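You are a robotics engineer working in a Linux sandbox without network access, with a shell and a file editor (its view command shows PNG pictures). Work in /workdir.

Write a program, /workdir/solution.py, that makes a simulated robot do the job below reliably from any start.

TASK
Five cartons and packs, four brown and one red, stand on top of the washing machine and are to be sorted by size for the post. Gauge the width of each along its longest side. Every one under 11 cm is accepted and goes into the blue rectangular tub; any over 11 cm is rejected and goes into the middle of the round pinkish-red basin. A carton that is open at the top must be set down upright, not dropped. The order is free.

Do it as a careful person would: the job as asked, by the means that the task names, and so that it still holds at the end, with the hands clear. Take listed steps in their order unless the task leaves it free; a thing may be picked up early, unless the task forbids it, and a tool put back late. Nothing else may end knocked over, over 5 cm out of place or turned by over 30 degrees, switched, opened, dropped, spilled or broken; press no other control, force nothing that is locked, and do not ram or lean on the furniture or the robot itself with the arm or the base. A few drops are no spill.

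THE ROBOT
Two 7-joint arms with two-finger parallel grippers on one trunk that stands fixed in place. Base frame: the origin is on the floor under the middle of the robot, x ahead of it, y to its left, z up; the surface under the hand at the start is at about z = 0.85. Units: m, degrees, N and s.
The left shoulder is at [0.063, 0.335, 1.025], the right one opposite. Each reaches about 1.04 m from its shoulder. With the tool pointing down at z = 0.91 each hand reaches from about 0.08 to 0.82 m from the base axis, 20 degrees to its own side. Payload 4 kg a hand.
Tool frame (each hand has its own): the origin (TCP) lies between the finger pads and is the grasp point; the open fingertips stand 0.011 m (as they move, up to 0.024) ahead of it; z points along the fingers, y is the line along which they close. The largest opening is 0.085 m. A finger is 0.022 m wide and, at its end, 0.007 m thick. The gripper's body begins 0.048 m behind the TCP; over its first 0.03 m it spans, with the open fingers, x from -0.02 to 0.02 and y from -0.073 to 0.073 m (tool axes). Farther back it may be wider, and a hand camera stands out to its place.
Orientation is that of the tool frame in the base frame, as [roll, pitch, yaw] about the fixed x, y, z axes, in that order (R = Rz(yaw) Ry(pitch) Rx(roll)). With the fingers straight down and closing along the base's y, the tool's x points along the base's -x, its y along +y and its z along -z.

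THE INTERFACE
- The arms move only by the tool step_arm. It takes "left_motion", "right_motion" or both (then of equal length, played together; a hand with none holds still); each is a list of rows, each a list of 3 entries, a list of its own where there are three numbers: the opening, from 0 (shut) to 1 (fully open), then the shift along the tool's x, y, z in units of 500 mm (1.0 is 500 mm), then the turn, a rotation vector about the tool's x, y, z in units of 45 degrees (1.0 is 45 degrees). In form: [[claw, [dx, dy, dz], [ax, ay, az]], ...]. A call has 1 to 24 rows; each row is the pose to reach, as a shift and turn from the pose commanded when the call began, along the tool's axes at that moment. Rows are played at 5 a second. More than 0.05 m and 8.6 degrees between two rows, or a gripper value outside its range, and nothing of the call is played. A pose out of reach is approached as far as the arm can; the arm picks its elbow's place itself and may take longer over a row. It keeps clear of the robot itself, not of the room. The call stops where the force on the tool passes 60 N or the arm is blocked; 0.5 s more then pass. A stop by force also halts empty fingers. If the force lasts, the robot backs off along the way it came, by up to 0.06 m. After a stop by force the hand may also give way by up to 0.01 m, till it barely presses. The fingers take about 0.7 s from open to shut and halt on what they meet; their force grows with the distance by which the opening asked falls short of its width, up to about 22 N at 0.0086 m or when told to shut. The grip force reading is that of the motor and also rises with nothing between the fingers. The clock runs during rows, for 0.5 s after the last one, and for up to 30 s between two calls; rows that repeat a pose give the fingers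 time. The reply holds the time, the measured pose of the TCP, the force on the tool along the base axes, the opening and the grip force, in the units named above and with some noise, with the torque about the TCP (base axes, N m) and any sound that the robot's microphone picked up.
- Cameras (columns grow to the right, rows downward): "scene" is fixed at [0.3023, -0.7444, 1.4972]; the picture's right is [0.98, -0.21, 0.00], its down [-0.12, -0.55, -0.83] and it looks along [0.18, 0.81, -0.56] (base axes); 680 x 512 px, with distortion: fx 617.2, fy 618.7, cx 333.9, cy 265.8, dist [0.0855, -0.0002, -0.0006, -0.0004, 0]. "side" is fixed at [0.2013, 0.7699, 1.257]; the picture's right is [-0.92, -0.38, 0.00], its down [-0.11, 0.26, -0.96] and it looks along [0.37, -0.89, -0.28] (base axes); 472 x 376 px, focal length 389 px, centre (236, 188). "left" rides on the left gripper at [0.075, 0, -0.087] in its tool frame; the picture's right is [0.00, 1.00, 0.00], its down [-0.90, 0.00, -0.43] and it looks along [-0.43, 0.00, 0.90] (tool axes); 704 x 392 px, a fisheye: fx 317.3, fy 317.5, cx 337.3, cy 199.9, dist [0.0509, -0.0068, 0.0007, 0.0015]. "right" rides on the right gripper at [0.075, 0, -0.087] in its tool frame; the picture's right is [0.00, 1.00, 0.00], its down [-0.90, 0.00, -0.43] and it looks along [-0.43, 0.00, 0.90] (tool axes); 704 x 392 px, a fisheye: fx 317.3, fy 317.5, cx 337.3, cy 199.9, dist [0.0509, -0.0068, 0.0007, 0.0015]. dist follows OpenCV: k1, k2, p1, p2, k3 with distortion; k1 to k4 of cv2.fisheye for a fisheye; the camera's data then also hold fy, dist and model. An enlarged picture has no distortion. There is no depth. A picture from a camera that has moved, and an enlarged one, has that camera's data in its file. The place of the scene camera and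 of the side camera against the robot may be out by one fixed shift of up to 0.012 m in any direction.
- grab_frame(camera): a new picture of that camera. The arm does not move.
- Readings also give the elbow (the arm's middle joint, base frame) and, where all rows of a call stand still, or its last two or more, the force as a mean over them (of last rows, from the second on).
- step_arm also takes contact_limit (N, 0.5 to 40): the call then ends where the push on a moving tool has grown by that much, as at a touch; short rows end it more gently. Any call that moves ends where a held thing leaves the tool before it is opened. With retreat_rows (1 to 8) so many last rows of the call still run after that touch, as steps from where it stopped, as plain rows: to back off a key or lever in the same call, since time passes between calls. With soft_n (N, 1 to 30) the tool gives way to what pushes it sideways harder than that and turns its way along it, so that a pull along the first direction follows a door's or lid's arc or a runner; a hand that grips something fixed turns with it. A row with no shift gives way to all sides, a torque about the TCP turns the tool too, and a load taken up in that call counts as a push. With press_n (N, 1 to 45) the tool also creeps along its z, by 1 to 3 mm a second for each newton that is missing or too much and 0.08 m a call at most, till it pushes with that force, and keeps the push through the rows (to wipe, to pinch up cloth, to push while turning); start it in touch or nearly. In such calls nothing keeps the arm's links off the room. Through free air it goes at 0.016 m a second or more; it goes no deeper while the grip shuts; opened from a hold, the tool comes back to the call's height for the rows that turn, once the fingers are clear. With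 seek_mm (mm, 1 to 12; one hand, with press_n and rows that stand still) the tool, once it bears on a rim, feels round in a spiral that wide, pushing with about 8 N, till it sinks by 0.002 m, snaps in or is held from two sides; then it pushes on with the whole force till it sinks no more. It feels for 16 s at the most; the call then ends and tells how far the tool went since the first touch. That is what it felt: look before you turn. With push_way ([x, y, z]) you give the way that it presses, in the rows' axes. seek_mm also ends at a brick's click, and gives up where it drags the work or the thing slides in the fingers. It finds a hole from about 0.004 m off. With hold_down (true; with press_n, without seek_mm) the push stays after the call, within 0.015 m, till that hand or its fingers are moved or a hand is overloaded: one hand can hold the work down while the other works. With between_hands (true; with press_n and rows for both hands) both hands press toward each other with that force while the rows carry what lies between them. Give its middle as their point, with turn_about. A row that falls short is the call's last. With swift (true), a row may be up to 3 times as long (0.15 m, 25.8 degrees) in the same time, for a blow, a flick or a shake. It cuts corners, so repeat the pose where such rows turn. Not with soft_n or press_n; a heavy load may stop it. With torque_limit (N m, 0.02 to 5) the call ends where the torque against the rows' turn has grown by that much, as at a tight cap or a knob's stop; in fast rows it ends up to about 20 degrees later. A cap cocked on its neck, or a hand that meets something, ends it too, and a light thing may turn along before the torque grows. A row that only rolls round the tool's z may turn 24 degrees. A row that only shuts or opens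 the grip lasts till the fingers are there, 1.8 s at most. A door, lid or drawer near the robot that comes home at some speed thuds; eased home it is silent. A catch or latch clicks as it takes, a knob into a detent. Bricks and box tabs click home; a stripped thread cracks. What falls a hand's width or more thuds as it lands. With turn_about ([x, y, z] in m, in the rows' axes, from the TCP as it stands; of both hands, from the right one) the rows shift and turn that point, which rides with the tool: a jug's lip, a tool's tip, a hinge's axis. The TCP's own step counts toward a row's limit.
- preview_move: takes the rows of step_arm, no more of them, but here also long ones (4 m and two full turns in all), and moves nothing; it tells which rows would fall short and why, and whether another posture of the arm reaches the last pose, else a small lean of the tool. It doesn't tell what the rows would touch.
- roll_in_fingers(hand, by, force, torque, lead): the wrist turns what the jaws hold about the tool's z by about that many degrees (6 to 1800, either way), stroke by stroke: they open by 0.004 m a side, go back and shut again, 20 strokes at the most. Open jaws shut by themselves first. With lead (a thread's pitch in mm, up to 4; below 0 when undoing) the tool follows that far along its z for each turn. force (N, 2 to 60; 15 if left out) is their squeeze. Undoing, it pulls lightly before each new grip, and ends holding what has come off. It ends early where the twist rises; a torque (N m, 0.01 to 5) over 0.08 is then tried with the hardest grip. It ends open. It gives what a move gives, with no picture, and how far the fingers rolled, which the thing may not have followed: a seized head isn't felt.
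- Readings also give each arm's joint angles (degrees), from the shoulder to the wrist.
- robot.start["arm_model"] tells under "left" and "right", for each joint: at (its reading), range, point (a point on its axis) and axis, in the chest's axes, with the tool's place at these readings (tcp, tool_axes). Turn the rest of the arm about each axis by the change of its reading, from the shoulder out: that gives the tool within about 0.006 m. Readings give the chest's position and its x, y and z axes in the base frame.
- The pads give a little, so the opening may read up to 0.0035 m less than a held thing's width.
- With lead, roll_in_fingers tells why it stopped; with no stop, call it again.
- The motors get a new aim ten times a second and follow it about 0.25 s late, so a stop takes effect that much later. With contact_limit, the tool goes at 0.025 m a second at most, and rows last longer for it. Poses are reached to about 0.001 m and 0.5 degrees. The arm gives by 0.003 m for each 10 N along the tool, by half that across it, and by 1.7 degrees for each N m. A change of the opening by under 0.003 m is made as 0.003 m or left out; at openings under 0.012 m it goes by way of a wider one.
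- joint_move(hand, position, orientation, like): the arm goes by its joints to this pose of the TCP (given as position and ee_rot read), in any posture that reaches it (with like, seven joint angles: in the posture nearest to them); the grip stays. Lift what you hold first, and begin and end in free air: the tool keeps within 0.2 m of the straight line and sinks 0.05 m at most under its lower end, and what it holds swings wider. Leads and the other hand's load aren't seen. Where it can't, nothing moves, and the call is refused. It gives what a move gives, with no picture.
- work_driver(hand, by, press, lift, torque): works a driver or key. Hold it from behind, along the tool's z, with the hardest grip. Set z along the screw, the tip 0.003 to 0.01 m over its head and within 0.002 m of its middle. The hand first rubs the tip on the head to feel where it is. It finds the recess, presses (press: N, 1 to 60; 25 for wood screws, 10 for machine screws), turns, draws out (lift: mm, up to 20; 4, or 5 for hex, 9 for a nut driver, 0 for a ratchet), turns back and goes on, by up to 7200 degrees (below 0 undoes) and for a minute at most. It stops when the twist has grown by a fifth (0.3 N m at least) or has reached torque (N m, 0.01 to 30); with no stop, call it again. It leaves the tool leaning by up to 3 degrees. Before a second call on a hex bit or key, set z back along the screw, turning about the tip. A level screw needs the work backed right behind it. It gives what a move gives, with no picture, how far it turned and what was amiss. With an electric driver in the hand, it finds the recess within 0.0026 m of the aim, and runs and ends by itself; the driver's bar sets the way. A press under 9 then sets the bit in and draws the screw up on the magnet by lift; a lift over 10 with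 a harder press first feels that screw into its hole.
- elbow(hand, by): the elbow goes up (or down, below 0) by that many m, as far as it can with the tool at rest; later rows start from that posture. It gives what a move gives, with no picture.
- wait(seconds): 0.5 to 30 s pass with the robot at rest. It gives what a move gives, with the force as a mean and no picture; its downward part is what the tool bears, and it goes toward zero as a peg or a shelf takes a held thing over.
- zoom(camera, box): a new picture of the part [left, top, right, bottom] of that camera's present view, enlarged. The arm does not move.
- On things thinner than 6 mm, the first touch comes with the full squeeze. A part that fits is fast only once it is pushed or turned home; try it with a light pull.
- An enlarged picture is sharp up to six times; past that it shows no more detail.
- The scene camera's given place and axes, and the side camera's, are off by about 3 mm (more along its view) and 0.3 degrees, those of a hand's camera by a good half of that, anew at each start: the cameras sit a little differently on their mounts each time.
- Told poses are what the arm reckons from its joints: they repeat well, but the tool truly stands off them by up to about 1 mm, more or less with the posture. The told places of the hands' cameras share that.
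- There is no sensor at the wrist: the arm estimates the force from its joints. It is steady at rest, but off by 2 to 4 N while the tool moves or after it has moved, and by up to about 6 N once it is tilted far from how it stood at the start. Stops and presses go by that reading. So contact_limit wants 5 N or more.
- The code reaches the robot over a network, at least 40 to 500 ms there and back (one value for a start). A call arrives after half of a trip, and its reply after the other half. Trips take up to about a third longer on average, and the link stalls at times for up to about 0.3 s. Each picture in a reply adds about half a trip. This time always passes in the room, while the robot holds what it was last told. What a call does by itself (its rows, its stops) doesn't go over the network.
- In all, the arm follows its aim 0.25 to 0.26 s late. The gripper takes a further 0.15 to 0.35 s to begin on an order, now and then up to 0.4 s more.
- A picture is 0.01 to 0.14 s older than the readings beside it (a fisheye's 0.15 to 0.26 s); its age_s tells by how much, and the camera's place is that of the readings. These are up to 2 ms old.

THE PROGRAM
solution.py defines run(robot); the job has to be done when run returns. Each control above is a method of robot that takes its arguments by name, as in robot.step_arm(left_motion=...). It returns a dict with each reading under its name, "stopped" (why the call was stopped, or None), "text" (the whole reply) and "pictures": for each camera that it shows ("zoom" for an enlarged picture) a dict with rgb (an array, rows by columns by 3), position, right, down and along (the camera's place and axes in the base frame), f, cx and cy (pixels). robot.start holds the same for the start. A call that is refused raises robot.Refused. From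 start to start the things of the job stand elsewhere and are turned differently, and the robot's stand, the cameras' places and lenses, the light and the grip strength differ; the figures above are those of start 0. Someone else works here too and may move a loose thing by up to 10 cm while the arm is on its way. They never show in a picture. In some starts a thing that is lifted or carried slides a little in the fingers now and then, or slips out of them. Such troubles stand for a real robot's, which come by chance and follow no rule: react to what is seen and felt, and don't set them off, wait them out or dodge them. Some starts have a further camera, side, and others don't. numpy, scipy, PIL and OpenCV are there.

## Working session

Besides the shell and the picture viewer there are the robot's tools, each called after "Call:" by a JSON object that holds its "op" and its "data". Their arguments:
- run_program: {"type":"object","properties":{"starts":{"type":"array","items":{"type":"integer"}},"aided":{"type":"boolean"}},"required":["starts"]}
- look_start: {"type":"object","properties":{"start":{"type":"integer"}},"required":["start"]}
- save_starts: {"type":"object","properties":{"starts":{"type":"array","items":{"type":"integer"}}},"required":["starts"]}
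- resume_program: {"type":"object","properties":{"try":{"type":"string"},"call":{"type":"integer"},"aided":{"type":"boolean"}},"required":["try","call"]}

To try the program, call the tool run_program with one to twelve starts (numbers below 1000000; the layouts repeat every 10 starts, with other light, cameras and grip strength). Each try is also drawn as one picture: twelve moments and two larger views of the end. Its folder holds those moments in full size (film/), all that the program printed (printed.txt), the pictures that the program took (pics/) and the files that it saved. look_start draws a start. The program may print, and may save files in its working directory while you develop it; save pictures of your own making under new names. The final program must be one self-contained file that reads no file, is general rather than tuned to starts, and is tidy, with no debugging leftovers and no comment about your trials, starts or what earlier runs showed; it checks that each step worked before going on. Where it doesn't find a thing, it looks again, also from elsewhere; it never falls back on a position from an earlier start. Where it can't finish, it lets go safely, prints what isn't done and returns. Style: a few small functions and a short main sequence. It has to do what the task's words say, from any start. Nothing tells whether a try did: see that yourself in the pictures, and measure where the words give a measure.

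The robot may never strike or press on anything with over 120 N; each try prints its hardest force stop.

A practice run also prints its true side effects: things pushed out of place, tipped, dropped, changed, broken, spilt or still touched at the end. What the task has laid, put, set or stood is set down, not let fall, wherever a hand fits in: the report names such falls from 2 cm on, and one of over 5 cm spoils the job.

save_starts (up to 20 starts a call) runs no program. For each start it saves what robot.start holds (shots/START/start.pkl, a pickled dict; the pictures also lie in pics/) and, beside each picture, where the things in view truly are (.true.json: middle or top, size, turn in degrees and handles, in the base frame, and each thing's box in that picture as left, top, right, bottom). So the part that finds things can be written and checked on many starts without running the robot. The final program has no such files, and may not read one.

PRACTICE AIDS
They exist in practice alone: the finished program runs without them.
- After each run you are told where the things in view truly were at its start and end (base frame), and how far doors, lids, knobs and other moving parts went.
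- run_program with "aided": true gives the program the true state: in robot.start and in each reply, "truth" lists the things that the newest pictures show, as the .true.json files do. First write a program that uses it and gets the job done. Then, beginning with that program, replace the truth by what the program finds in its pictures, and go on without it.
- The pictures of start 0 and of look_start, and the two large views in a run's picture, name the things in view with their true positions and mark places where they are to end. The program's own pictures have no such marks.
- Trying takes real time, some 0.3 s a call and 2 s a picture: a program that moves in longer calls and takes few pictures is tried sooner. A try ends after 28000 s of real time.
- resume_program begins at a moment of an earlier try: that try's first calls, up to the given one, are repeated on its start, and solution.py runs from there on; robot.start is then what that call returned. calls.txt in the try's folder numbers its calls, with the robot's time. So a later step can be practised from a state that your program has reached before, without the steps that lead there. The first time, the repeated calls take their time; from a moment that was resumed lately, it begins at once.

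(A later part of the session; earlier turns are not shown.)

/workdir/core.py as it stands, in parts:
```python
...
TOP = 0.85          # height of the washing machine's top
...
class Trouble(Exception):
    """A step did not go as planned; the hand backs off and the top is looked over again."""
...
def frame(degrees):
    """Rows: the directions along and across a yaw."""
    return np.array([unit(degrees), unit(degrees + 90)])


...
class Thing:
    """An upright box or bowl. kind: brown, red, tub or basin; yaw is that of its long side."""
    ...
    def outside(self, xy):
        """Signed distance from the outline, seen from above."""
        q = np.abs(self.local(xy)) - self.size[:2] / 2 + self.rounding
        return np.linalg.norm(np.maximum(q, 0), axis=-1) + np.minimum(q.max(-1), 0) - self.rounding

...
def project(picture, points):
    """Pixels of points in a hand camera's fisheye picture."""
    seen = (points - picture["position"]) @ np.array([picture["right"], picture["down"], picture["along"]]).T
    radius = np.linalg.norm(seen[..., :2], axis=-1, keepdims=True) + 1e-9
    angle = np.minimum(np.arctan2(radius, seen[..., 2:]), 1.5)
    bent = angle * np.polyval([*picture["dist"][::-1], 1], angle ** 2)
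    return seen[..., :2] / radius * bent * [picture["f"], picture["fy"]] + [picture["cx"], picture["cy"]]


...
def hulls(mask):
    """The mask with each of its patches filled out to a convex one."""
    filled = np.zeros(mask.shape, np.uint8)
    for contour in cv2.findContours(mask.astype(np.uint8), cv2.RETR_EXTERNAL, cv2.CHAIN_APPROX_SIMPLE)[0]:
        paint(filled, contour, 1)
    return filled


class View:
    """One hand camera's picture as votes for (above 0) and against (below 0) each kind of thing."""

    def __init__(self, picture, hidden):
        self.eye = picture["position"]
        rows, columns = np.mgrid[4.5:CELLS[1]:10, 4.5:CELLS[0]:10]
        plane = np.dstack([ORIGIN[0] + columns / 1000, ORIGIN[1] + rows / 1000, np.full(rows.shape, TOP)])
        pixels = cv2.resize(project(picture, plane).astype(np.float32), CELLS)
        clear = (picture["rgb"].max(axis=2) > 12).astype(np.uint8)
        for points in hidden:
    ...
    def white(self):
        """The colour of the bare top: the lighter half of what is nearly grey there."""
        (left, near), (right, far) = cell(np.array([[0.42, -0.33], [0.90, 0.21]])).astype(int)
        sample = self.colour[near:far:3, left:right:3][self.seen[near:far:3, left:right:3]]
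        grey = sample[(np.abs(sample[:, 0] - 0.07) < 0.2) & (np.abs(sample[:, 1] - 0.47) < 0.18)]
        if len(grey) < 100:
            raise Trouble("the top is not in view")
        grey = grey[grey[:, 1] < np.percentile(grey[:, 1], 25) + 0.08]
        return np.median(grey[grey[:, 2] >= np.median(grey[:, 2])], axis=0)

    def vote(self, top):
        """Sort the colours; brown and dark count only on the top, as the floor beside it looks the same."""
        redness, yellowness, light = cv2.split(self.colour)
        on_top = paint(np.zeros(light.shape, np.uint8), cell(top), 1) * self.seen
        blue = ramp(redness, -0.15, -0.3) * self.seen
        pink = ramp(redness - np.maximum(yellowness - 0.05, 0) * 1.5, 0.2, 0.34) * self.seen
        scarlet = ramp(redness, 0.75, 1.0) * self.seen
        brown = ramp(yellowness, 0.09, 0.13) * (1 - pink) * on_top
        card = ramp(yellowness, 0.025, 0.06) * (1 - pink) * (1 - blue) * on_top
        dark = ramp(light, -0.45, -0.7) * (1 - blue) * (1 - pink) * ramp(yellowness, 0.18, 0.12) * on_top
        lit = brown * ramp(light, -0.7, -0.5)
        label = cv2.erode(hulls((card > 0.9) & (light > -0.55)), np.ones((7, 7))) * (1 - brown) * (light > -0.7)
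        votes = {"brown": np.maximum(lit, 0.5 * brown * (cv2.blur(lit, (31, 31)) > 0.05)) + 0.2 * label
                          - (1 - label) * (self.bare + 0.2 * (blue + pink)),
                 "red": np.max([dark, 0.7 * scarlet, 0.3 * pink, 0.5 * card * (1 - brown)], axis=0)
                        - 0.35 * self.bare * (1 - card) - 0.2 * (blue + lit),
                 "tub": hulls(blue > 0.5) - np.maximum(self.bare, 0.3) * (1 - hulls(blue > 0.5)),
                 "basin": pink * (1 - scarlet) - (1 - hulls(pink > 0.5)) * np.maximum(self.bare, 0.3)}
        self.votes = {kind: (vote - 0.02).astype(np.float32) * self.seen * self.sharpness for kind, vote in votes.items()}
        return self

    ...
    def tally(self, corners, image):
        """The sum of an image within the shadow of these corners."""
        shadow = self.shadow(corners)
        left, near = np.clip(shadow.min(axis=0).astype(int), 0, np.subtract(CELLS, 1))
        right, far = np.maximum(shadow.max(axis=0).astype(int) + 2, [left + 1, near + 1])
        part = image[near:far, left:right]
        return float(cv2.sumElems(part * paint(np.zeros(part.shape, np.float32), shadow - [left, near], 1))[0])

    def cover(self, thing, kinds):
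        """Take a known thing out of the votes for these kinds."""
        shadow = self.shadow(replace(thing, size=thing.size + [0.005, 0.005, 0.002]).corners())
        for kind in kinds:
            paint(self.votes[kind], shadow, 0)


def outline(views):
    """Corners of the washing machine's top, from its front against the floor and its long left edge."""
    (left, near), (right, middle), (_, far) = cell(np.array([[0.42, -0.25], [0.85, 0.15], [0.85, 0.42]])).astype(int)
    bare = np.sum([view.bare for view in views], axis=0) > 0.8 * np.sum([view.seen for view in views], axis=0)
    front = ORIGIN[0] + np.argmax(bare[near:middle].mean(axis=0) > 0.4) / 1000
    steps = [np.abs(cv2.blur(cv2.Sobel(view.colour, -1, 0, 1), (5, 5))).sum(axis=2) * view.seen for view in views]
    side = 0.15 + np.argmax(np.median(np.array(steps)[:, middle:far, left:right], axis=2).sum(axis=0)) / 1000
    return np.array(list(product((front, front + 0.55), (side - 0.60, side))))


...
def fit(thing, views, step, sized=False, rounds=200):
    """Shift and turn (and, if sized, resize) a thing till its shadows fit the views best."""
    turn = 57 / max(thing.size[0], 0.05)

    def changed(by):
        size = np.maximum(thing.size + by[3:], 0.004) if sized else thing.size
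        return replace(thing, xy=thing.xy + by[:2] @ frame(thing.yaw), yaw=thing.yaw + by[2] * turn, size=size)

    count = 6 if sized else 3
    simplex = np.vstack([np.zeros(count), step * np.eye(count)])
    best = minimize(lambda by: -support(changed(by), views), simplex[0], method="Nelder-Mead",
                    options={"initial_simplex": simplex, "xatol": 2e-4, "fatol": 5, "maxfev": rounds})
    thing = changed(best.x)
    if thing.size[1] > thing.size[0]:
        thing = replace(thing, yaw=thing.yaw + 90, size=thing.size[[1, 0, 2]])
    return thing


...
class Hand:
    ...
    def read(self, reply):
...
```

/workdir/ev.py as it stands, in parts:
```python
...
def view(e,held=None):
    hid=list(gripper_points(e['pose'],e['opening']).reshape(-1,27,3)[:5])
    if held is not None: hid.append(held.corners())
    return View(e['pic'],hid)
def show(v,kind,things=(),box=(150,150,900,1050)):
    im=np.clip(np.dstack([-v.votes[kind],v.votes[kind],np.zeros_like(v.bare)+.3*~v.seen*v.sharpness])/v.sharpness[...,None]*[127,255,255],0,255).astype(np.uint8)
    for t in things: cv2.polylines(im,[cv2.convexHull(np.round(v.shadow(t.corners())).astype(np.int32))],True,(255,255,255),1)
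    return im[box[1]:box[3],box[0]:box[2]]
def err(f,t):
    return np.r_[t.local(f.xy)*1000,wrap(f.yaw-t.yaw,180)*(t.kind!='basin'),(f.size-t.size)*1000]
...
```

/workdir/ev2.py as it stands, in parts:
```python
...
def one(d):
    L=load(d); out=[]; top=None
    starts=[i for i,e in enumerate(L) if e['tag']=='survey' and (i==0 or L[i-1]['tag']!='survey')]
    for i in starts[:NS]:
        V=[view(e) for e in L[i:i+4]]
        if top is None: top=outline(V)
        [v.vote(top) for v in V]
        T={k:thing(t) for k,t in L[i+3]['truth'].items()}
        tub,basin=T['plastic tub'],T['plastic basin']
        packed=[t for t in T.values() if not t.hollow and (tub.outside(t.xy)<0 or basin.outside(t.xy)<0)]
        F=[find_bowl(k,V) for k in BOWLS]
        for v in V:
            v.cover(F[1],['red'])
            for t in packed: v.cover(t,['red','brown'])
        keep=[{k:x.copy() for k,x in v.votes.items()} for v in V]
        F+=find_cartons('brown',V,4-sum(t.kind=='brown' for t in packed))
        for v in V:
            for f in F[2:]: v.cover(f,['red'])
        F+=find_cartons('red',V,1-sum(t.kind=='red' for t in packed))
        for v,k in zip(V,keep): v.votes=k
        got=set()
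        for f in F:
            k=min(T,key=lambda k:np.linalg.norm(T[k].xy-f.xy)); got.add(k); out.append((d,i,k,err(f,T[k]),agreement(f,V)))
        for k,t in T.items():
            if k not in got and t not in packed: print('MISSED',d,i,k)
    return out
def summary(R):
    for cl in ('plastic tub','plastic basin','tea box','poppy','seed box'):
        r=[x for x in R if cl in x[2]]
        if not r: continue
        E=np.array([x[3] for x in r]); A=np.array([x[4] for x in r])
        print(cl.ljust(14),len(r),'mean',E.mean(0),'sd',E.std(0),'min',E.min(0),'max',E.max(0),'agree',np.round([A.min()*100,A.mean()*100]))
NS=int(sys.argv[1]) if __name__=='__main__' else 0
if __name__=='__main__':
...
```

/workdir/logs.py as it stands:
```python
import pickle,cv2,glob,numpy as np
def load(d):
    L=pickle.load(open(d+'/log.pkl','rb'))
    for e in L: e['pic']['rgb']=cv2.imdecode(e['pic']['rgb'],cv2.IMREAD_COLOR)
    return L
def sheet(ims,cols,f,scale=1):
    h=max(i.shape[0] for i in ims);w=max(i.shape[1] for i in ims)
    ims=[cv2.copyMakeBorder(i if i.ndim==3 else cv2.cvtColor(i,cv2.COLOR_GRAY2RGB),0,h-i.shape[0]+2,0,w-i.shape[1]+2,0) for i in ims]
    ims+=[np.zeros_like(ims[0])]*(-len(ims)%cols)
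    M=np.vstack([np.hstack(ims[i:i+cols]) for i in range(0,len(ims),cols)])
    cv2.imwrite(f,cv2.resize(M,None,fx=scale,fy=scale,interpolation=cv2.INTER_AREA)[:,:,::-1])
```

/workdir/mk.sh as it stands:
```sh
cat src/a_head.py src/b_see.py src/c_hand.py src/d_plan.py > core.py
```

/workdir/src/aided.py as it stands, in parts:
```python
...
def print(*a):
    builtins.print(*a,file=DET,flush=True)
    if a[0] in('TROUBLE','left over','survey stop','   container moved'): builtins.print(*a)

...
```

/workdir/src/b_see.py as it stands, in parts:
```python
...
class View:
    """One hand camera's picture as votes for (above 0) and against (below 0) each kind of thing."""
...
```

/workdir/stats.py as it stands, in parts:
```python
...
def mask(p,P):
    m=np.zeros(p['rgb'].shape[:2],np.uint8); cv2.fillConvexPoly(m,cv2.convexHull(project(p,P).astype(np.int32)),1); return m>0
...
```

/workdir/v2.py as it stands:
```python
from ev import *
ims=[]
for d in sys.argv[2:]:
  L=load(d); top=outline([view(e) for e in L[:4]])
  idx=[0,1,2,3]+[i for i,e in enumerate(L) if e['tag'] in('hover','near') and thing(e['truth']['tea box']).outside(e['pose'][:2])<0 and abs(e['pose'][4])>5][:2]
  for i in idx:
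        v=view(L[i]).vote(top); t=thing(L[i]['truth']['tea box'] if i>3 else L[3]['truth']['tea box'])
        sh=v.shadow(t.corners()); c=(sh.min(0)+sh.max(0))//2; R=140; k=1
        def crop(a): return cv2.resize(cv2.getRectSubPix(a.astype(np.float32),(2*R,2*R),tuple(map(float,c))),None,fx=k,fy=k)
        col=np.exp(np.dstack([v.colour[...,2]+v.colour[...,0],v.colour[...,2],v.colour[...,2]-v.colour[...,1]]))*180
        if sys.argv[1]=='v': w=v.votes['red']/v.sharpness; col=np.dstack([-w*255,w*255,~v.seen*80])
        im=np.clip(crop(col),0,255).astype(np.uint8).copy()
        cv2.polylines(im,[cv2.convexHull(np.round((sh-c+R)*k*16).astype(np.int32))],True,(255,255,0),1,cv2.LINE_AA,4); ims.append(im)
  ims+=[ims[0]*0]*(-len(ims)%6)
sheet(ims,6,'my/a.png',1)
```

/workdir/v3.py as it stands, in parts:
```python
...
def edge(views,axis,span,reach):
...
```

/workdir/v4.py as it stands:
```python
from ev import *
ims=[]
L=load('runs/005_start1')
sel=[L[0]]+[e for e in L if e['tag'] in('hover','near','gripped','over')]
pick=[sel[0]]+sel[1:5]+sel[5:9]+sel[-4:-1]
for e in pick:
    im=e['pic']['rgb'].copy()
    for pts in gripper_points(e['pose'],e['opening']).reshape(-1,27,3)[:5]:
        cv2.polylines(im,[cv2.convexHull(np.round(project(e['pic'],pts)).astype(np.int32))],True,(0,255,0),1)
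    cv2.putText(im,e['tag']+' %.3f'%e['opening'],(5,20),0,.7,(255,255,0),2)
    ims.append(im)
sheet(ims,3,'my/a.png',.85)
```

View /workdir/my/a.png

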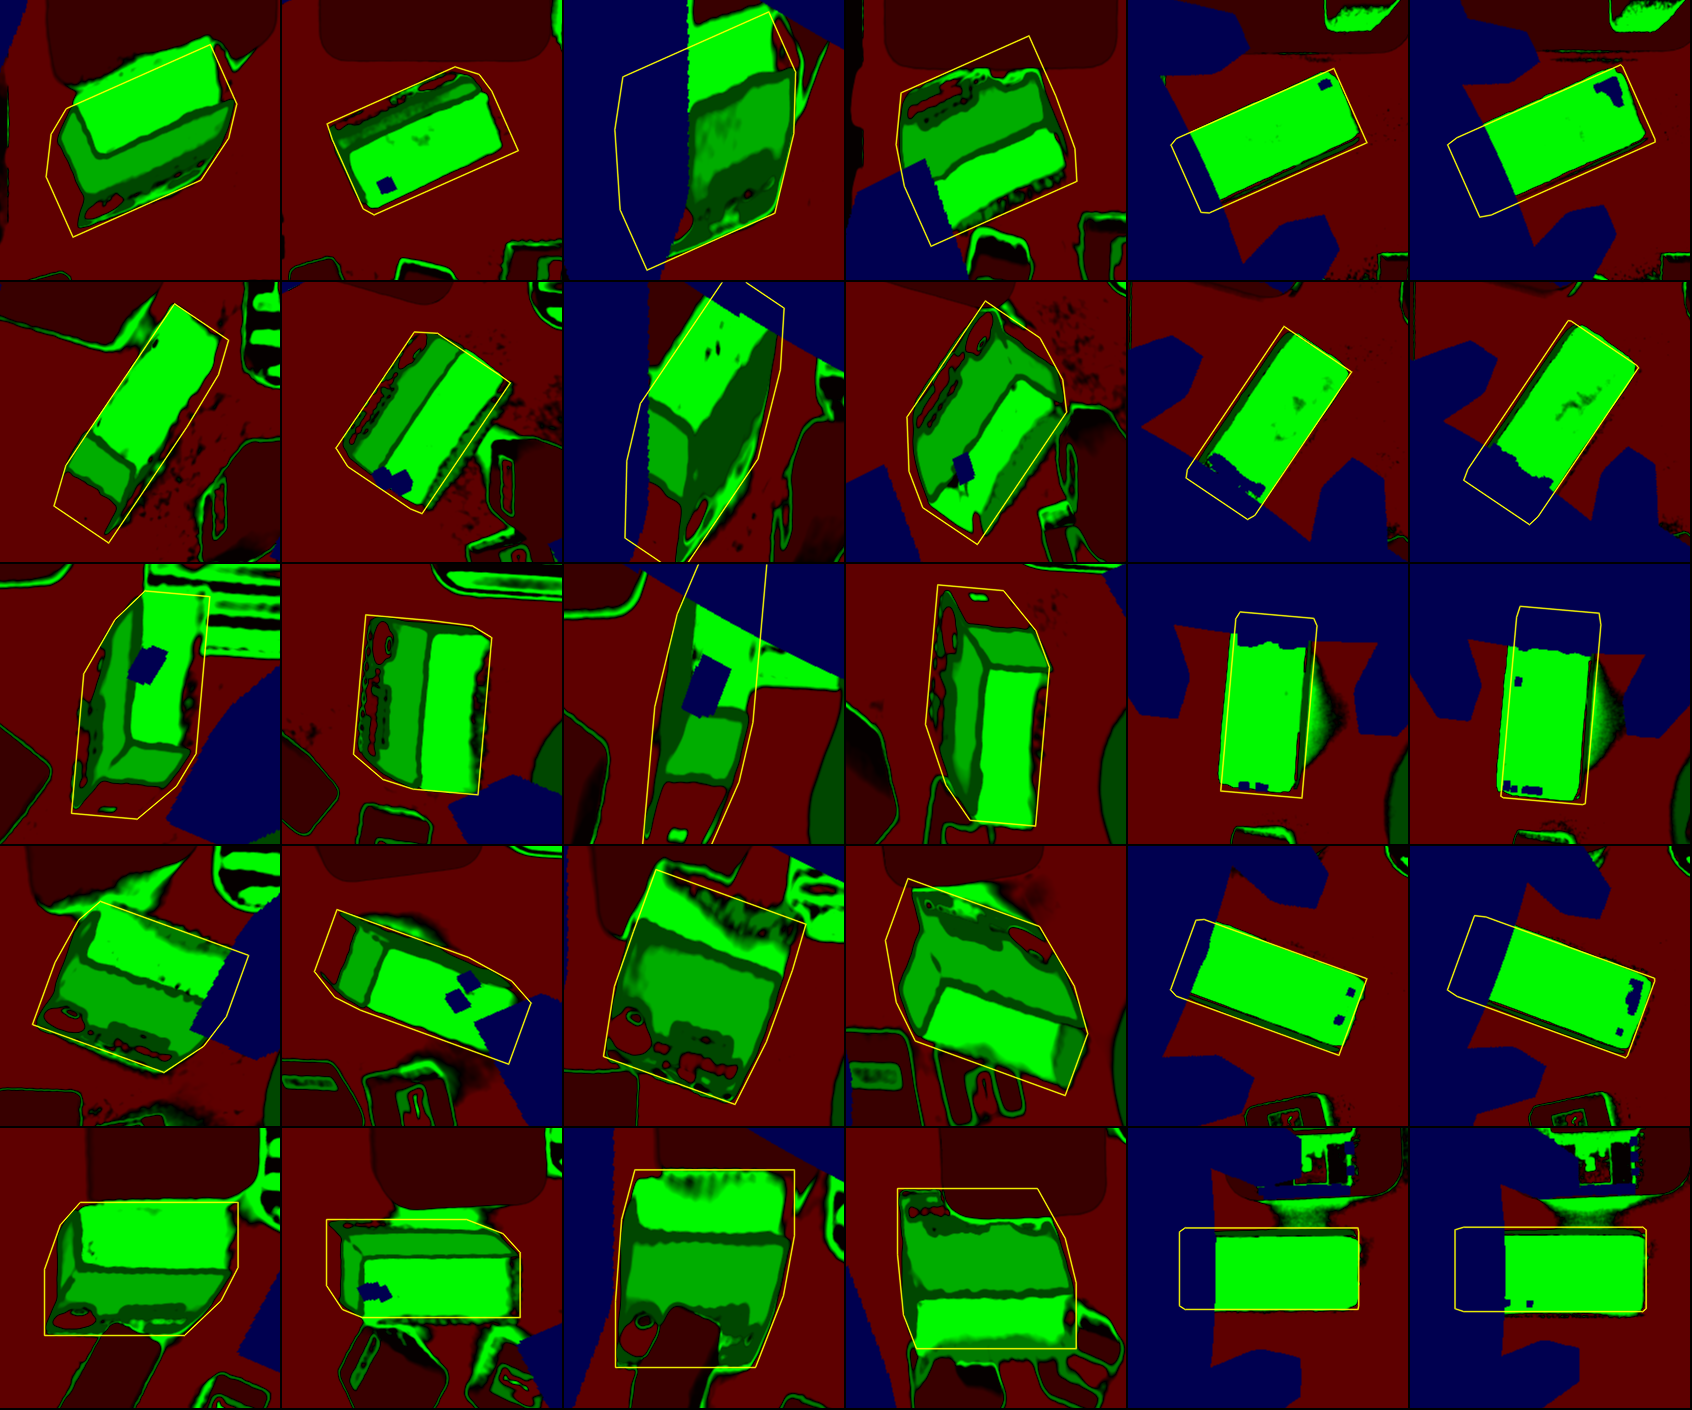

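```bash
cd /workdir && python3 - <<'EOF'
from logs import *
import glob
for d in sorted(glob.glob('runs/00[456]*')):
    L=load(d)
    for e in L[:2]:
        p=e['pic']; g=cv2.blur(p['rgb'].max(axis=2),(5,5)); Y,X=np.mgrid[:g.shape[0],:g.shape[1]]; r=np.hypot(X-p['cx'],Y-p['cy'])
        print(d,g.shape,round(p['f']),round(p['cx']),round(p['cy']),'corner',g[0,-1],p['rgb'][:5,-5:].max(),'edge r',[int(np.median(g[(r>a)&(r<a+4)])) for a in range(350,385,4)],'min inside',min(cv2.blur(x['pic']['rgb'].max(axis=2),(5,5))[r<300].min() for x in L if x['side']==e['side']))
EOF
```

```text
runs/004_start0 (392, 704) 317 337 200 corner 0 5 edge r [205, 206, 211, 215, 213, 208, 130, 6, 1] min inside 1
runs/004_start0 (392, 704) 317 337 200 corner 1 4 edge r [116, 116, 114, 121, 144, 149, 83, 4, 1] min inside 3
runs/005_start1 (392, 704) 317 337 200 corner 0 2 edge r [202, 205, 211, 220, 208, 210, 125, 1, 0] min inside 1
runs/005_start1 (392, 704) 317 337 200 corner 1 5 edge r [108, 109, 113, 124, 144, 148, 81, 4, 2] min inside 2
runs/005_start2 (392, 704) 317 337 200 corner 0 1 edge r [215, 218, 221, 226, 225, 224, 149, 8, 0] min inside 2
runs/005_start2 (392, 704) 317 337 200 corner 3 5 edge r [129, 125, 119, 119, 139, 159, 70, 1, 1] min inside 3
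runs/005_start3 (392, 704) 317 337 200 corner 2 7 edge r [183, 184, 187, 190, 185, 182, 118, 3, 1] min inside 2
runs/005_start3 (392, 704) 317 337 200 corner 1 4 edge r [140, 141, 141, 142, 142, 144, 92, 2, 1] min inside 2
runs/005_start5 (392, 704) 317 337 200 corner 1 3 edge r [195, 196, 198, 201, 198, 199, 130, 4, 1] min inside 4
runs/005_start5 (392, 704) 317 337 200 corner 2 3 edge r [126, 127, 127, 127, 128, 140, 83, 2, 1] min inside 1
runs/005_start7 (392, 704) 317 337 200 corner 1 2 edge r [168, 169, 171, 173, 174, 173, 119, 5, 0] min inside 0
runs/005_start7 (392, 704) 317 337 200 corner 3 7 edge r [101, 101, 105, 114, 142, 145, 72, 2, 1] min inside 2
runs/005_start9 (392, 704) 317 337 200 corner 0 3 edge r [175, 177, 178, 181, 181, 181, 116, 3, 1] min inside 2
runs/005_start9 (392, 704) 317 337 200 corner 1 3 edge r [95, 92, 93, 102, 120, 125, 64, 1, 1] min inside 2
runs/006_start4 (392, 704) 317 337 200 corner 0 3 edge r [185, 182, 187, 192, 187, 181, 118, 2, 1] min inside 1
runs/006_start4 (392, 704) 317 337 200 corner 1 2 edge r [171, 171, 173, 168, 168, 173, 121, 8, 0] min inside 9
runs/006_start6 (392, 704) 317 337 200 corner 2 7 edge r [156, 158, 163, 174, 165, 166, 113, 4, 1] min inside 2
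runs/006_start6 (392, 704) 317 337 200 corner 0 1 edge r [107, 105, 109, 113, 131, 133, 73, 1, 0] min inside 0
```

```bash
cd /workdir && cat > v6.py <<'EOF'
from ev import *
W=[]
o=View.white
def w(self):
    r=o(self); W.append(r); return r
View.white=w
for d in sys.argv[1:]:
    L=load(d); R={}
    for e in L:
        try: view(e); R.setdefault((e['side'],e['tag']),[]).append(W[-1]*100)
        except Trouble: print('fail',e['tag'])
    for k in sorted(R):
        if k[1] in('survey','near','over','after'): print(d[-6:],k,np.min(R[k],0),np.max(R[k],0))
EOF
python3 v6.py runs/005_start1 runs/005_start7
```

```text
start1 ('left', 'after') [  0.8  45.  505.3] [  1.6  45.6 522.6]
start1 ('left', 'near') [  1.4  44.5 501.3] [  3.4  45.8 519.2]
start1 ('left', 'over') [  0.7  44.5 507.4] [  1.5  45.5 517.9]
start1 ('left', 'survey') [  1.1  44.6 504. ] [  2.8  46.1 521.5]
start1 ('right', 'after') [ -5.1  40.6 510.6] [ -3.8  40.7 517.9]
start1 ('right', 'near') [ -4.6  40.4 502.4] [ -2.7  41.  518.8]
start1 ('right', 'over') [ -5.1  40.3 504.4] [ -3.9  41.2 525.3]
start1 ('right', 'survey') [ -5.2  39.3 500.7] [ -2.4  41.  523.2]
start7 ('left', 'after') [  1.8  43.6 483.8] [  4.   44.6 505.6]
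start7 ('left', 'near') [  2.   42.9 476.1] [  4.8  44.4 500.1]
start7 ('left', 'over') [  1.8  42.9 486.6] [  3.1  44.8 497. ]
start7 ('left', 'survey') [  2.4  43.  484.8] [  4.9  45.1 511.3]
start7 ('right', 'after') [  4.2  50.1 514.8] [  4.7  50.3 518.7]
start7 ('right', 'near') [  4.4  49.4 499.8] [  4.9  50.5 512.9]
start7 ('right', 'over') [  4.3  50.1 514.8] [  4.7  51.  524.6]
start7 ('right', 'survey') [  4.6  49.4 499.2] [  7.5  50.8 517.5]
```

```bash
cd /workdir && cat > src/b_see.py <<'EOF'

# ---------------------------------------------------------------- seeing
# Each picture is laid flat on the plane of the top, 1 mm to a cell. There a thing covers the shadow that it
# would cast from the camera, and it is found by fitting that shadow to its colour in all views at once.

ORIGIN, CELLS = np.array([0.15, -0.65]), (1150, 1300)
BOWLS = {"tub": np.array([0.20, 0.14, 0.055]), "basin": np.array([0.24, 0.24, 0.099])}


def cell(xy):
    return (xy - ORIGIN) * 1000


def ramp(value, low, high):
    return np.clip((value - low) / (high - low), 0, 1)


def project(picture, points):
    """Pixels of points in a hand camera's fisheye picture."""
    seen = (points - picture["position"]) @ np.array([picture["right"], picture["down"], picture["along"]]).T
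    radius = np.linalg.norm(seen[..., :2], axis=-1, keepdims=True) + 1e-9
    angle = np.minimum(np.arctan2(radius, seen[..., 2:]), 1.5)
    bent = angle * np.polyval([*picture["dist"][::-1], 1], angle ** 2)
    return seen[..., :2] / radius * bent * [picture["f"], picture["fy"]] + [picture["cx"], picture["cy"]]


def paint(image, points, value):
    """Fill the convex hull of the points."""
    cv2.fillConvexPoly(image, cv2.convexHull(np.round(points * 16).astype(np.int32)), value, shift=4)
    return image


def hulls(mask):
    """The mask with each of its patches filled out to a convex one."""
    filled = np.zeros(mask.shape, np.float32)
    for contour in cv2.findContours(mask.astype(np.uint8), cv2.RETR_EXTERNAL, cv2.CHAIN_APPROX_SIMPLE)[0]:
        paint(filled, contour, 1)
    return filled


def shrunk(image, by):
    return cv2.erode(image, np.ones((2 * by + 1, 2 * by + 1)))


class View:
    """One hand camera's picture as votes for (above 0) and against (below 0) each kind of thing."""

    def __init__(self, picture, hidden):
        self.eye = picture["position"]
        rows, columns = np.mgrid[4.5:CELLS[1]:10, 4.5:CELLS[0]:10]
        plane = np.dstack([ORIGIN[0] + columns / 1000, ORIGIN[1] + rows / 1000, np.full(rows.shape, TOP)])
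        pixels = cv2.resize(project(picture, plane).astype(np.float32), CELLS)
        clear = cv2.circle(np.zeros(picture["rgb"].shape[:2], np.uint8), (int(picture["cx"]), int(picture["cy"])),
                           int(1.16 * picture["f"]), 1, cv2.FILLED)
        for points in hidden:
            paint(clear, project(picture, points), 0)
        self.seen = cv2.remap(shrunk(clear, 4), pixels, None, cv2.INTER_NEAREST) > 0
        self.weight = self.seen * cv2.resize((0.1 / np.sum((plane - self.eye) ** 2, axis=2)).astype(np.float32), CELLS)
        smooth = cv2.GaussianBlur(picture["rgb"].astype(np.float32), (0, 0), 0.8)
        red, green, blue = cv2.split(np.log(cv2.remap(smooth, pixels, None, cv2.INTER_LINEAR) + 4))
        self.colour = np.dstack([red - green, green - blue + 0.08 * (green - 5), green])
        self.colour -= self.white()
        redness, yellowness, light = cv2.split(self.colour)
        self.bare = (self.seen * ramp(yellowness, 0.13, 0.09) * ramp(np.abs(redness - 0.05), 0.28, 0.18)
                     * ramp(light, -0.7, -0.45))

    def white(self):
        """The colour of the bare top: the lighter half of what is nearly grey there."""
        (left, near), (right, far) = cell(np.array([[0.42, -0.33], [0.90, 0.21]])).astype(int)
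        sample = self.colour[near:far:3, left:right:3][self.seen[near:far:3, left:right:3]]
        grey = sample[(np.abs(sample[:, 0] - 0.05) < 0.2) & (np.abs(sample[:, 1] - 0.05) < 0.2)]
        if len(grey) < 100:
            raise Trouble("the top is not in view")
        grey = grey[grey[:, 1] < np.percentile(grey[:, 1], 25) + 0.08]
        return np.median(grey[grey[:, 2] >= np.median(grey[:, 2])], axis=0)

    def vote(self, top):
        """Sort the colours; brown and dark count only on the top, as the floor beside it looks the same."""
        redness, yellowness, light = cv2.split(self.colour)
        on_top = paint(np.zeros_like(light), cell(top), 1) * self.seen
        blue = ramp(redness, -0.15, -0.3) * self.seen
        pink = ramp(redness - np.maximum(yellowness - 0.05, 0) * 1.5, 0.2, 0.34) * self.seen
        scarlet = ramp(redness, 0.75, 1.0)
        plain = (1 - pink) * (1 - blue) * on_top
        brown = ramp(yellowness, 0.09, 0.13) * plain
        card = ramp(yellowness, 0.025, 0.06) * plain
        dark = ramp(light, -0.45, -0.7) * ramp(yellowness, 0.18, 0.12) * plain
        lit = brown * ramp(light, -0.7, -0.5)
        label = shrunk(hulls((card > 0.9) & (light > -0.55)), 3) * (1 - brown) * (light > -0.7)
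        red = pink * (0.5 + 0.5 * scarlet) - 0.25 * (1 - pink)
        tub, basin = hulls(blue > 0.5), hulls(pink > 0.5)
        votes = {"brown": np.maximum(lit, 0.5 * brown * (cv2.blur(lit, (31, 31)) > 0.05)) + 0.2 * label
                          - (1 - label) * (self.bare + 0.2 * (blue + pink)) - 4 * shrunk(self.bare * (1 - card) * (1 - label), 3),
                 "red": red,
                 "mouth": np.maximum(dark, 0.5 * card * (1 - brown)) - 0.35 * self.bare * (1 - card) - pink - 0.3 * (blue + lit) - red,
                 "tub": tub - (1 - tub) * np.maximum(self.bare, 0.3),
                 "basin": pink * (1 - scarlet) - (1 - basin) * np.maximum(self.bare, 0.3)}
        self.votes = {kind: (vote - 0.02) * self.weight for kind, vote in votes.items()}
        return self

    def shadow(self, corners):
        scale = (self.eye[2] - TOP) / np.maximum(self.eye[2] - corners[:, 2:], 0.01)
        return cell(self.eye[:2] + (corners[:, :2] - self.eye[:2]) * scale)

    def tally(self, corners, image):
        """The sum of an image within the shadow of these corners."""
        shadow = self.shadow(corners)
        left, near = np.clip(shadow.min(axis=0).astype(int), 0, np.subtract(CELLS, 1))
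        right, far = np.maximum(shadow.max(axis=0).astype(int) + 2, [left + 1, near + 1])
        part = image[near:far, left:right]
        return cv2.sumElems(part * paint(np.zeros_like(part), shadow - [left, near], 1))[0]

    def cover(self, thing, kinds):
        """Take a known thing out of the votes for these kinds."""
        shadow = self.shadow(replace(thing, size=thing.size + [0.005, 0.005, 0.002]).corners())
        for kind in kinds:
            paint(self.votes[kind], shadow, 0)


def outline(views):
    """Corners of the washing machine's top, from its front against the floor and its long left edge."""
    (left, near), (right, middle), (_, far) = cell(np.array([[0.42, -0.25], [0.85, 0.15], [0.85, 0.42]])).astype(int)
    bare = np.sum([view.bare for view in views], axis=0) > 0.8 * np.sum([view.seen for view in views], axis=0)
    front = ORIGIN[0] + np.argmax(bare[near:middle].mean(axis=0) > 0.4) / 1000
    steps = [np.abs(cv2.blur(cv2.Sobel(view.colour, -1, 0, 1), (5, 5))).sum(axis=2) * view.seen for view in views]
    side = 0.15 + np.argmax(np.median(np.array(steps)[:, middle:far, left:right], axis=2).sum(axis=0)) / 1000
    return np.array(list(product((front, front + 0.55), (side - 0.60, side))))


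def support(thing, views):
    """The votes for a thing within its shadows; the red carton's open mouth has votes of its own."""
    corners = thing.corners()
    parts = [(corners, thing.kind)] + [(corners[-4:], "mouth")] * (thing.kind == "red")
    return sum(view.tally(part, view.votes[kind]) for view in views for part, kind in parts)


def agreement(thing, views):
    """The mean vote within a thing's shadows: high where the thing is just what the pictures show."""
    corners = thing.corners()
    return support(thing, views) / (sum(view.tally(corners, view.weight) for view in views) + 1)


def changed(thing, by):
    """The thing shifted along and across, turned and, with six numbers, resized."""
    size = np.maximum(thing.size + by[3:], 0.004) if len(by) > 3 else thing.size
    yaw = thing.yaw + np.degrees(by[2] / max(size[0], 0.05))
    return replace(thing, xy=thing.xy + by[:2] @ frame(thing.yaw), yaw=yaw, size=size)


def fit(thing, views, step, sized=False):
    """Fit a thing to the views by short steps, so that it cannot leap to a neighbour or swallow it."""
    count, score = 6 if sized else 3, support(thing, views)
    for turn in range(20):
        simplex = np.vstack([np.zeros(count), (-1) ** turn * step * np.eye(count)])
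        best = minimize(lambda by: -support(changed(thing, by), views), simplex[0], method="Nelder-Mead",
                        bounds=[(-3 * step, 3 * step)] * count,
                        options={"initial_simplex": simplex, "xatol": step / 12, "fatol": np.inf, "maxfev": 14 * count})
        thing, gain, score = changed(thing, best.x), -best.fun - score, -best.fun
        if turn and gain < 0.002 * abs(score):
            break
    if thing.size[1] > thing.size[0]:
        thing = replace(thing, yaw=thing.yaw + 90, size=thing.size[[1, 0, 2]])
    return thing


def best_fit(guesses, views, step, sized=False):
    fits = [fit(guess, views, step, sized) for guess in guesses]
    return fit(max(fits, key=lambda thing: support(thing, views)), views, 0.002, sized)


def peak(views, kind, width):
    """The place where the votes for a kind are densest over a square of this width, and their mean there."""
    total = cv2.blur(np.sum([view.votes[kind] for view in views], axis=0), (width, width))
    _, height, _, place = cv2.minMaxLoc(total)
    return ORIGIN + np.array(place) / 1000, height


def find_bowl(kind, views):
    xy, _ = peak(views, kind, 130)
    bowl = best_fit([Thing(kind, xy, yaw, BOWLS[kind]) for yaw in (0, 60, 120)], views, 0.015)
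    return bowl if agreement(bowl, views) > 0.45 else None


def find_cartons(kind, views, count):
    """Up to so many cartons of one colour, each grown from a small one where the votes are densest."""
    found = []
    for _ in range(count + 3):
        xy, strength = peak(views, kind, 25)
        if len(found) == count or strength < 0.35:
            break
        seed, step = ([0.04, 0.03, 0.02], 0.004) if kind == "brown" else ([0.10, 0.05, 0.07], 0.01)
        carton = best_fit([Thing(kind, xy, yaw, np.array(seed)) for yaw in (0, 60, 120)], views, step, True)
        if carton.size.min() > 0.012 and agreement(carton, views) > 0.3:
            found.append(carton)
        for view in views:
            view.cover(carton, [kind])
            view.cover(Thing(kind, xy, 0, np.array([0.02, 0.02, 0])), [kind])
    return found
EOF
sed -i "s/reshape(-1,27,3)\[:5\])/reshape(-1,27,3)[[0,1,2,3,5]])/; s/v.sharpness/(v.weight+1e-6)/g" ev.py v2.py v4.py
sed -i "s/\['red'\]/['red','mouth']/g; s/\['red','brown'\]/['red','mouth','brown']/" ev2.py
sh mk.sh; time python3 ev2.py 1 runs/004* runs/005* runs/006*
```

```text
MISSED runs/005_start5 0 pea seed box
MISSED runs/006_start6 0 pea seed box
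MISSED runs/005_start9 0 pea seed box
runs/004_start0 0 poppy seed parcel [ -2.1  -2.3   0.8 -10.6  -5.5   3.1] 0.86
plastic tub    9 mean [-0.5 -0.8  0.2  0.   0.   0. ] sd [1.2 1.7 0.4 0.  0.  0. ] min [-2.1 -3.8 -0.4  0.   0.   0. ] max [1.4 1.3 0.7 0.  0.  0. ] agree [83. 87.]
plastic basin  9 mean [-0.7 -0.9  0.   0.   0.   0. ] sd [1.8 3.  0.  0.  0.  0. ] min [-3.7 -6.1 -0.   0.   0.   0. ] max [ 1.9  3.6 -0.   0.   0.   0. ] agree [87. 93.]
tea box        9 mean [-0.1  3.   0.2 -6.1 -1.8  5. ] sd [1.2 1.5 0.3 1.9 1.5 0.6] min [-1.7  0.1 -0.1 -8.5 -5.   3.9] max [ 1.8  5.4  0.8 -2.3  0.3  5.7] agree [55. 60.]
poppy          9 mean [-0.4 -0.5 -0.  -6.1 -4.9 -1.3] sd [2.1 1.8 0.7 2.4 1.8 2. ] min [ -3.4  -2.8  -1.1 -10.6  -8.9  -4.4] max [ 3.5  2.4  1.3 -2.2 -2.5  3.1] agree [69. 80.]
seed box       24 mean [ 0.  -0.1 -0.1 -2.5 -3.  -1.3] sd [1.9 2.1 0.7 2.2 2.3 2.6] min [-3.6 -4.6 -2.1 -7.7 -8.7 -6.1] max [3.4 4.2 1.7 2.  0.6 3.2] agree [45. 60.]
real	0m16.052s
user	0m28.241s
sys	0m1.008s
```

```bash
cd /workdir && python3 - <<'EOF'
s=open('src/b_see.py').read()
a=s.index("    def vote(self"); b=s.index("    def shadow(")
s=s[:a]+'''    def vote(self, top):
        """Sort the colours. Brown counts only in patches that lie on the top, as the floor looks the same."""
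        redness, yellowness, light = cv2.split(self.colour)
        on_top = paint(np.zeros_like(light), cell(top), 1)
        blue = ramp(redness, -0.15, -0.3) * self.seen
        pink = ramp(redness - np.maximum(yellowness - 0.05, 0) * 1.5, 0.2, 0.34) * self.seen
        scarlet = ramp(redness, 0.75, 1.0)
        plain = (1 - pink) * (1 - blue) * self.seen
        card = ramp(yellowness, 0.025, 0.06) * plain
        patches = mostly_within((card > 0.9) & (light > -0.55), on_top)
        brown = ramp(yellowness, 0.09, 0.13) * plain * np.maximum(on_top, patches)
        lit = brown * ramp(light, -0.7, -0.5)
        side = brown * (cv2.blur(lit, (31, 31)) > 0.05)
        label = shrunk(hulls(patches), 3) * (1 - brown) * (light > -0.7)
        gap = shrunk(self.bare * (1 - card) * (1 - label) * on_top, 3)
        inside = np.maximum(ramp(light, -0.45, -0.7) * ramp(yellowness, 0.18, 0.12), 0.5 * card * (1 - brown))
        wall = pink * (0.5 + 0.5 * scarlet) - 0.25 * (1 - pink)
        mouth = inside * plain * on_top - 0.35 * self.bare * (1 - card) - pink - 0.3 * (blue + lit)
        tub, basin, against = hulls(blue > 0.5), hulls(pink > 0.5), np.maximum(self.bare, 0.3)
        votes = {"brown": np.maximum(lit, 0.5 * side) + 0.2 * label - (1 - label) * (self.bare + 0.2 * (blue + pink)) - 4 * gap,
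                 "red": wall, "mouth": mouth - wall,
                 "tub": tub - (1 - tub) * against, "basin": pink * (1 - scarlet) - (1 - basin) * against}
        self.votes = {kind: (vote - 0.02) * self.weight for kind, vote in votes.items()}
        return self

'''+s[b:]
s=s.replace('''def shrunk(''','''def mostly_within(mask, area):
    """What lies within the area of the mask, with the whole of each patch that lies mostly within it."""
    _, patch = cv2.connectedComponents(mask.astype(np.uint8))
    share = np.bincount(patch.ravel(), area.ravel()) / np.bincount(patch.ravel())
    return mask & ((share[patch] > 0.4) | (area > 0))


def shrunk(''')
open('src/b_see.py','w').write(s)
EOF
sh mk.sh; time python3 ev2.py 1 runs/004* runs/005* runs/006*
```

```text
runs/004_start0 0 poppy seed parcel [ -2.   -2.5   0.9 -10.8  -5.2   1.9] 0.86
plastic tub    9 mean [-0.5 -0.8  0.2  0.   0.   0. ] sd [1.2 1.7 0.4 0.  0.  0. ] min [-2.1 -3.8 -0.4  0.   0.   0. ] max [1.4 1.3 0.7 0.  0.  0. ] agree [83. 87.]
plastic basin  9 mean [-0.7 -0.9  0.   0.   0.   0. ] sd [1.8 3.  0.  0.  0.  0. ] min [-3.7 -6.1 -0.   0.   0.   0. ] max [ 1.9  3.6 -0.   0.   0.   0. ] agree [87. 93.]
tea box        9 mean [-0.1  3.   0.2 -6.1 -1.8  5. ] sd [1.2 1.5 0.3 1.9 1.5 0.6] min [-1.7  0.1 -0.2 -8.5 -5.   3.9] max [ 1.8  5.4  0.9 -2.3  0.3  5.7] agree [55. 60.]
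poppy          9 mean [-0.4 -0.5 -0.  -6.1 -4.9 -1.4] sd [2.1 1.8 0.7 2.5 1.8 1.7] min [ -3.3  -2.7  -1.1 -10.8  -8.9  -4.4] max [ 3.5  2.4  1.3 -2.2 -2.5  1.9] agree [69. 80.]
seed box       27 mean [ 0.1 -0.2 -0.1 -2.5 -3.2 -0.7] sd [1.8 2.1 0.6 2.1 2.2 2.6] min [-3.6 -4.6 -2.1 -7.7 -8.7 -6.1] max [3.5 4.  0.7 2.  0.6 3.5] agree [45. 62.]
real	0m15.708s
user	0m27.243s
sys	0m0.911s
```

```bash
cd /workdir && cat > ev3.py <<'EOF'
from ev2 import *
def one(d):
    L=load(d); out=[]; top=outline([view(e) for e in L[:4]]); rng=np.random.default_rng(1)
    def TT(e): return {k:thing(t) for k,t in e['truth'].items()}
    def noisy(t,s=1,sz=1): return replace(t,xy=t.xy+rng.normal(0,.003*s,2),yaw=t.yaw+rng.normal(0,1.5*s),size=t.size+sz*(rng.normal(0,.003,3)-[.003,.003,0]))
    def prep(e,T,name,held=None):
        v=view(e,held).vote(top)
        for k,t in T.items():
            if k!=name and not t.hollow: v.cover(noisy(t,.5,.5),['brown','red','mouth'])
        return v
    for i,e in enumerate(L):
        T=TT(e)
        if e['tag']=='hover':
            name=min((k for k in T if not T[k].hollow),key=lambda k:np.linalg.norm(T[k].xy-e['pose'][:2]))
            hv=prep(e,T,name); t=T[name]
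            f=fit(noisy(t),[hv],.003); out.append(('hover',d,i,name,err(f,t),agreement(f,[hv])))
        if e['tag']=='near':
            nv=prep(e,T,name)
            g=fit(f,[nv],.003)
            if np.linalg.norm(T[name].xy-t.xy)>.002: print('moved',d,i,name,err(T[name],t)[:3],'seen',err(g,f)[:3],round(agreement(g,[nv]),2)); continue
            out.append(('near-hover',d,i,name,err(g,f),agreement(g,[nv])))
            g=fit(g,[hv,nv],.002,True); out.append(('gauge',d,i,name,err(g,t),agreement(g,[hv,nv])))
        if e['tag'] in('gripped','lifted','over','after'):
            t=T[name]; v=prep(e,T,name); s=replace(t,size=g.size)
            f=fit(noisy(s,1,0),[v],.003); out.append((e['tag'],d,i,name,err(f,t),agreement(f,[v])))
        if e['tag']=='over':
            v=view(e,replace(t,size=t.size+.006)).vote(top)
            for k in('plastic tub','plastic basin'):
                if T[k].outside(t.xy)<0:
                    for s in(1,12):
                        f=best_fit([noisy(T[k],s,0)],[v],.01); out.append(('bowl%d'%s,d,i,k,err(f,T[k]),agreement(f,[v])))
    return out
if __name__=='__main__':
    R=sum(Pool(2).map(one,sys.argv[1:]),[])
    pickle.dump(R,open('my/R.pkl','wb'))
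    for tag in dict.fromkeys(r[0] for r in R):
        print('==',tag); summary([r[1:] for r in R if r[0]==tag])
EOF
time python3 ev3.py runs/004* runs/005* runs/006*
```

```text
moved runs/005_start1 29 pea seed box [-34.9 -53.8  -1. ] seen [-34.6 -58.2  -0.6] 0.64
moved runs/005_start9 29 carrot seed box [60.7 17.7  1. ] seen [57.1 16.   0.7] 0.71
moved runs/005_start5 41 carrot seed box [ 64.1 -42.6  -1. ] seen [ 53.5 -36.3  -0.7] 0.65
== hover
tea box        11 mean [-0.6  2.1 -0.1 -3.7 -3.1 -1.1] sd [1.3 1.6 0.4 2.3 1.3 3.5] min [-3.  -0.4 -0.9 -4.7 -6.2 -3.5] max [ 1.7  4.   0.6  3.1 -0.4  7.2] agree [57. 82.]
poppy          10 mean [-0.4  0.5 -0.1 -3.1 -2.6  0.4] sd [1.3 3.6 0.7 2.5 1.2 0.9] min [-2.9 -3.6 -1.4 -4.3 -6.2 -2.3] max [ 1.4  7.7  0.8  3.1 -1.3  1.1] agree [65. 77.]
seed box       36 mean [-0.   0.5 -0.1 -1.6 -4.3 -1.6] sd [1.5 2.2 0.7 2.  2.7 3.6] min [ -3.3  -4.6  -2.8  -5.5 -10.8  -8.2] max [3.4 5.7 1.2 5.2 2.5 6.6] agree [43. 64.]
== near-hover
tea box        11 mean [ 0.4 -0.3  0.4  0.   0.   0. ] sd [1.1 0.4 0.4 0.  0.  0. ] min [-1.8 -1.1  0.1  0.   0.   0. ] max [2.4 0.3 1.7 0.  0.  0. ] agree [60. 84.]
poppy          10 mean [-0.3  0.4  0.3  0.   0.   0. ] sd [0.5 1.6 1.3 0.  0.  0. ] min [-1.1 -1.  -1.2  0.   0.   0. ] max [0.4 4.8 2.8 0.  0.  0. ] agree [58. 71.]
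seed box       33 mean [0.1 0.1 0.  0.  0.  0. ] sd [0.7 1.3 0.7 0.  0.  0. ] min [-1.  -2.5 -1.4  0.   0.   0. ] max [2.3 5.2 1.8 0.  0.  0. ] agree [41. 61.]
== gauge
tea box        11 mean [-0.4  3.  -0.  -1.2 -0.7  2.3] sd [1.6 1.2 0.4 1.5 1.2 3.3] min [-3.4  0.5 -0.6 -3.1 -3.4 -4.7] max [2.3 5.  0.7 0.9 1.  6.6] agree [61. 82.]
poppy          10 mean [-0.5  1.5  0.  -3.  -4.9 -2.1] sd [1.1 3.6 0.4 2.2 2.3 5.3] min [ -2.5  -1.7  -0.8  -5.8  -7.7 -16.2] max [ 1.5 10.9  0.5  2.9  0.5  2.4] agree [75. 82.]
seed box       33 mean [-0.1 -0.2 -0.1 -1.4 -1.5  0.4] sd [1.3 1.4 0.3 1.  0.9 2.4] min [-2.6 -2.7 -0.5 -3.2 -3.2 -4.7] max [2.8 2.7 0.6 1.  0.7 7.3] agree [53. 63.]
== gripped
tea box        10 mean [-0.9  3.   0.2 -1.2 -0.8  2.2] sd [1.8 1.3 0.6 1.6 1.3 3.4] min [-3.2  1.2 -0.7 -3.1 -3.4 -4.7] max [2.7 5.3 1.2 0.9 1.  6.6] agree [73. 88.]
poppy          10 mean [ 0.  -0.2 -0.7 -3.  -4.9 -2.1] sd [2.  3.3 4.  2.2 2.3 5.3] min [ -2.6  -6.9 -11.   -5.8  -7.7 -16.2] max [4.8 5.3 3.3 2.9 0.5 2.4] agree [-7. 40.]
seed box       33 mean [ 0.  -0.4  0.  -1.4 -1.5  0.4] sd [1.4 1.6 0.4 1.  0.9 2.4] min [-2.5 -2.8 -0.6 -3.2 -3.2 -4.7] max [3.2 2.9 1.8 1.  0.7 7.3] agree [-14.  37.]
== lifted
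tea box        10 mean [-0.9  3.2 -0.  -1.2 -0.8  2.2] sd [1.9 1.2 0.3 1.6 1.3 3.4] min [-3.8  0.9 -0.5 -3.1 -3.4 -4.7] max [1.8 5.5 0.6 0.9 1.  6.6] agree [39. 82.]
poppy          10 mean [-0.7  0.6 -1.9 -3.  -4.9 -2.1] sd [1.9 2.9 4.3 2.2 2.3 5.3] min [ -5.5  -4.3 -11.7  -5.8  -7.7 -16.2] max [2.3 6.9 1.3 2.9 0.5 2.4] agree [-9. 30.]
seed box       33 mean [-0.   0.9 -0.2 -1.4 -1.5  0.4] sd [1.3 5.7 1.2 1.  0.9 2.4] min [-2.6 -3.5 -6.8 -3.2 -3.2 -4.7] max [ 3.  32.2  0.6  1.   0.7  7.3] agree [-7. 37.]
== over
tea box        10 mean [-4.   3.4  0.3 -1.2 -0.8  2.2] sd [10.4  1.4  0.7  1.6  1.3  3.4] min [-28.1   0.8  -0.5  -3.1  -3.4  -4.7] max [9.7 6.  2.2 0.9 1.  6.6] agree [23. 80.]
poppy          10 mean [ 0.4 -0.3 -2.  -3.  -4.9 -2.1] sd [2.4 5.5 6.6 2.2 2.3 5.3] min [ -3.1 -13.6 -21.   -5.8  -7.7 -16.2] max [ 5.7 10.4  4.   2.9  0.5  2.4] agree [-3. 23.]
seed box       33 mean [-0.   2.1  0.1 -1.4 -1.5  0.4] sd [ 1.7 12.1  2.7  1.   0.9  2.4] min [ -3.1 -33.1  -8.9  -3.2  -3.2  -4.7] max [ 4.2 42.2 11.1  1.   0.7  7.3] agree [-25.  27.]
== bowl1
plastic tub    36 mean [-1.4  0.2  0.1  0.   0.   0. ] sd [4.3 1.4 0.6 0.  0.  0. ] min [-13.4  -2.1  -1.2   0.    0.    0. ] max [8.8 3.9 1.2 0.  0.  0. ] agree [58. 94.]
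plastic basin  9 mean [-0.6 -0.7  0.   0.   0.   0. ] sd [5.7 4.  0.  0.  0.  0. ] min [-10.4  -6.7   0.    0.    0.    0. ] max [5.5 5.4 0.  0.  0.  0. ] agree [84. 92.]
== bowl12
plastic tub    36 mean [-2.9  0.3  0.1  0.   0.   0. ] sd [17.9  1.5  0.5  0.   0.   0. ] min [-85.7  -2.3  -1.2   0.    0.    0. ] max [38.8  3.9  1.3  0.   0.   0. ] agree [58. 93.]
plastic basin  9 mean [-0.8 -0.7  0.   0.   0.   0. ] sd [5.6 4.  0.  0.  0.  0. ] min [-10.5  -6.8  -0.    0.    0.    0. ] max [ 5.2  5.4 -0.   0.   0.   0. ] agree [84. 92.]
== after
tea box        10 mean [-0.9  3.4 -0.2 -1.2 -0.8  2.2] sd [1.8 1.4 0.4 1.6 1.3 3.4] min [-3.3  1.6 -0.8 -3.1 -3.4 -4.7] max [1.6 5.7 0.4 0.9 1.  6.6] agree [47. 81.]
poppy          10 mean [-0.7  1.  -0.2 -3.  -4.9 -2.1] sd [1.4 2.3 0.4 2.2 2.3 5.3] min [ -3.9  -1.9  -0.9  -5.8  -7.7 -16.2] max [1.1 6.  0.3 2.9 0.5 2.4] agree [74. 81.]
seed box       33 mean [-0.1  0.9 -0.2 -1.4 -1.5  0.4] sd [1.6 6.1 2.7 1.  0.9 2.4] min [ -4.2 -25.  -11.9  -3.2  -3.2  -4.7] max [ 4.  12.7  3.8  1.   0.7  7.3] agree [-1. 28.]
real	0m28.610s
user	0m51.474s
sys	0m1.140s
```

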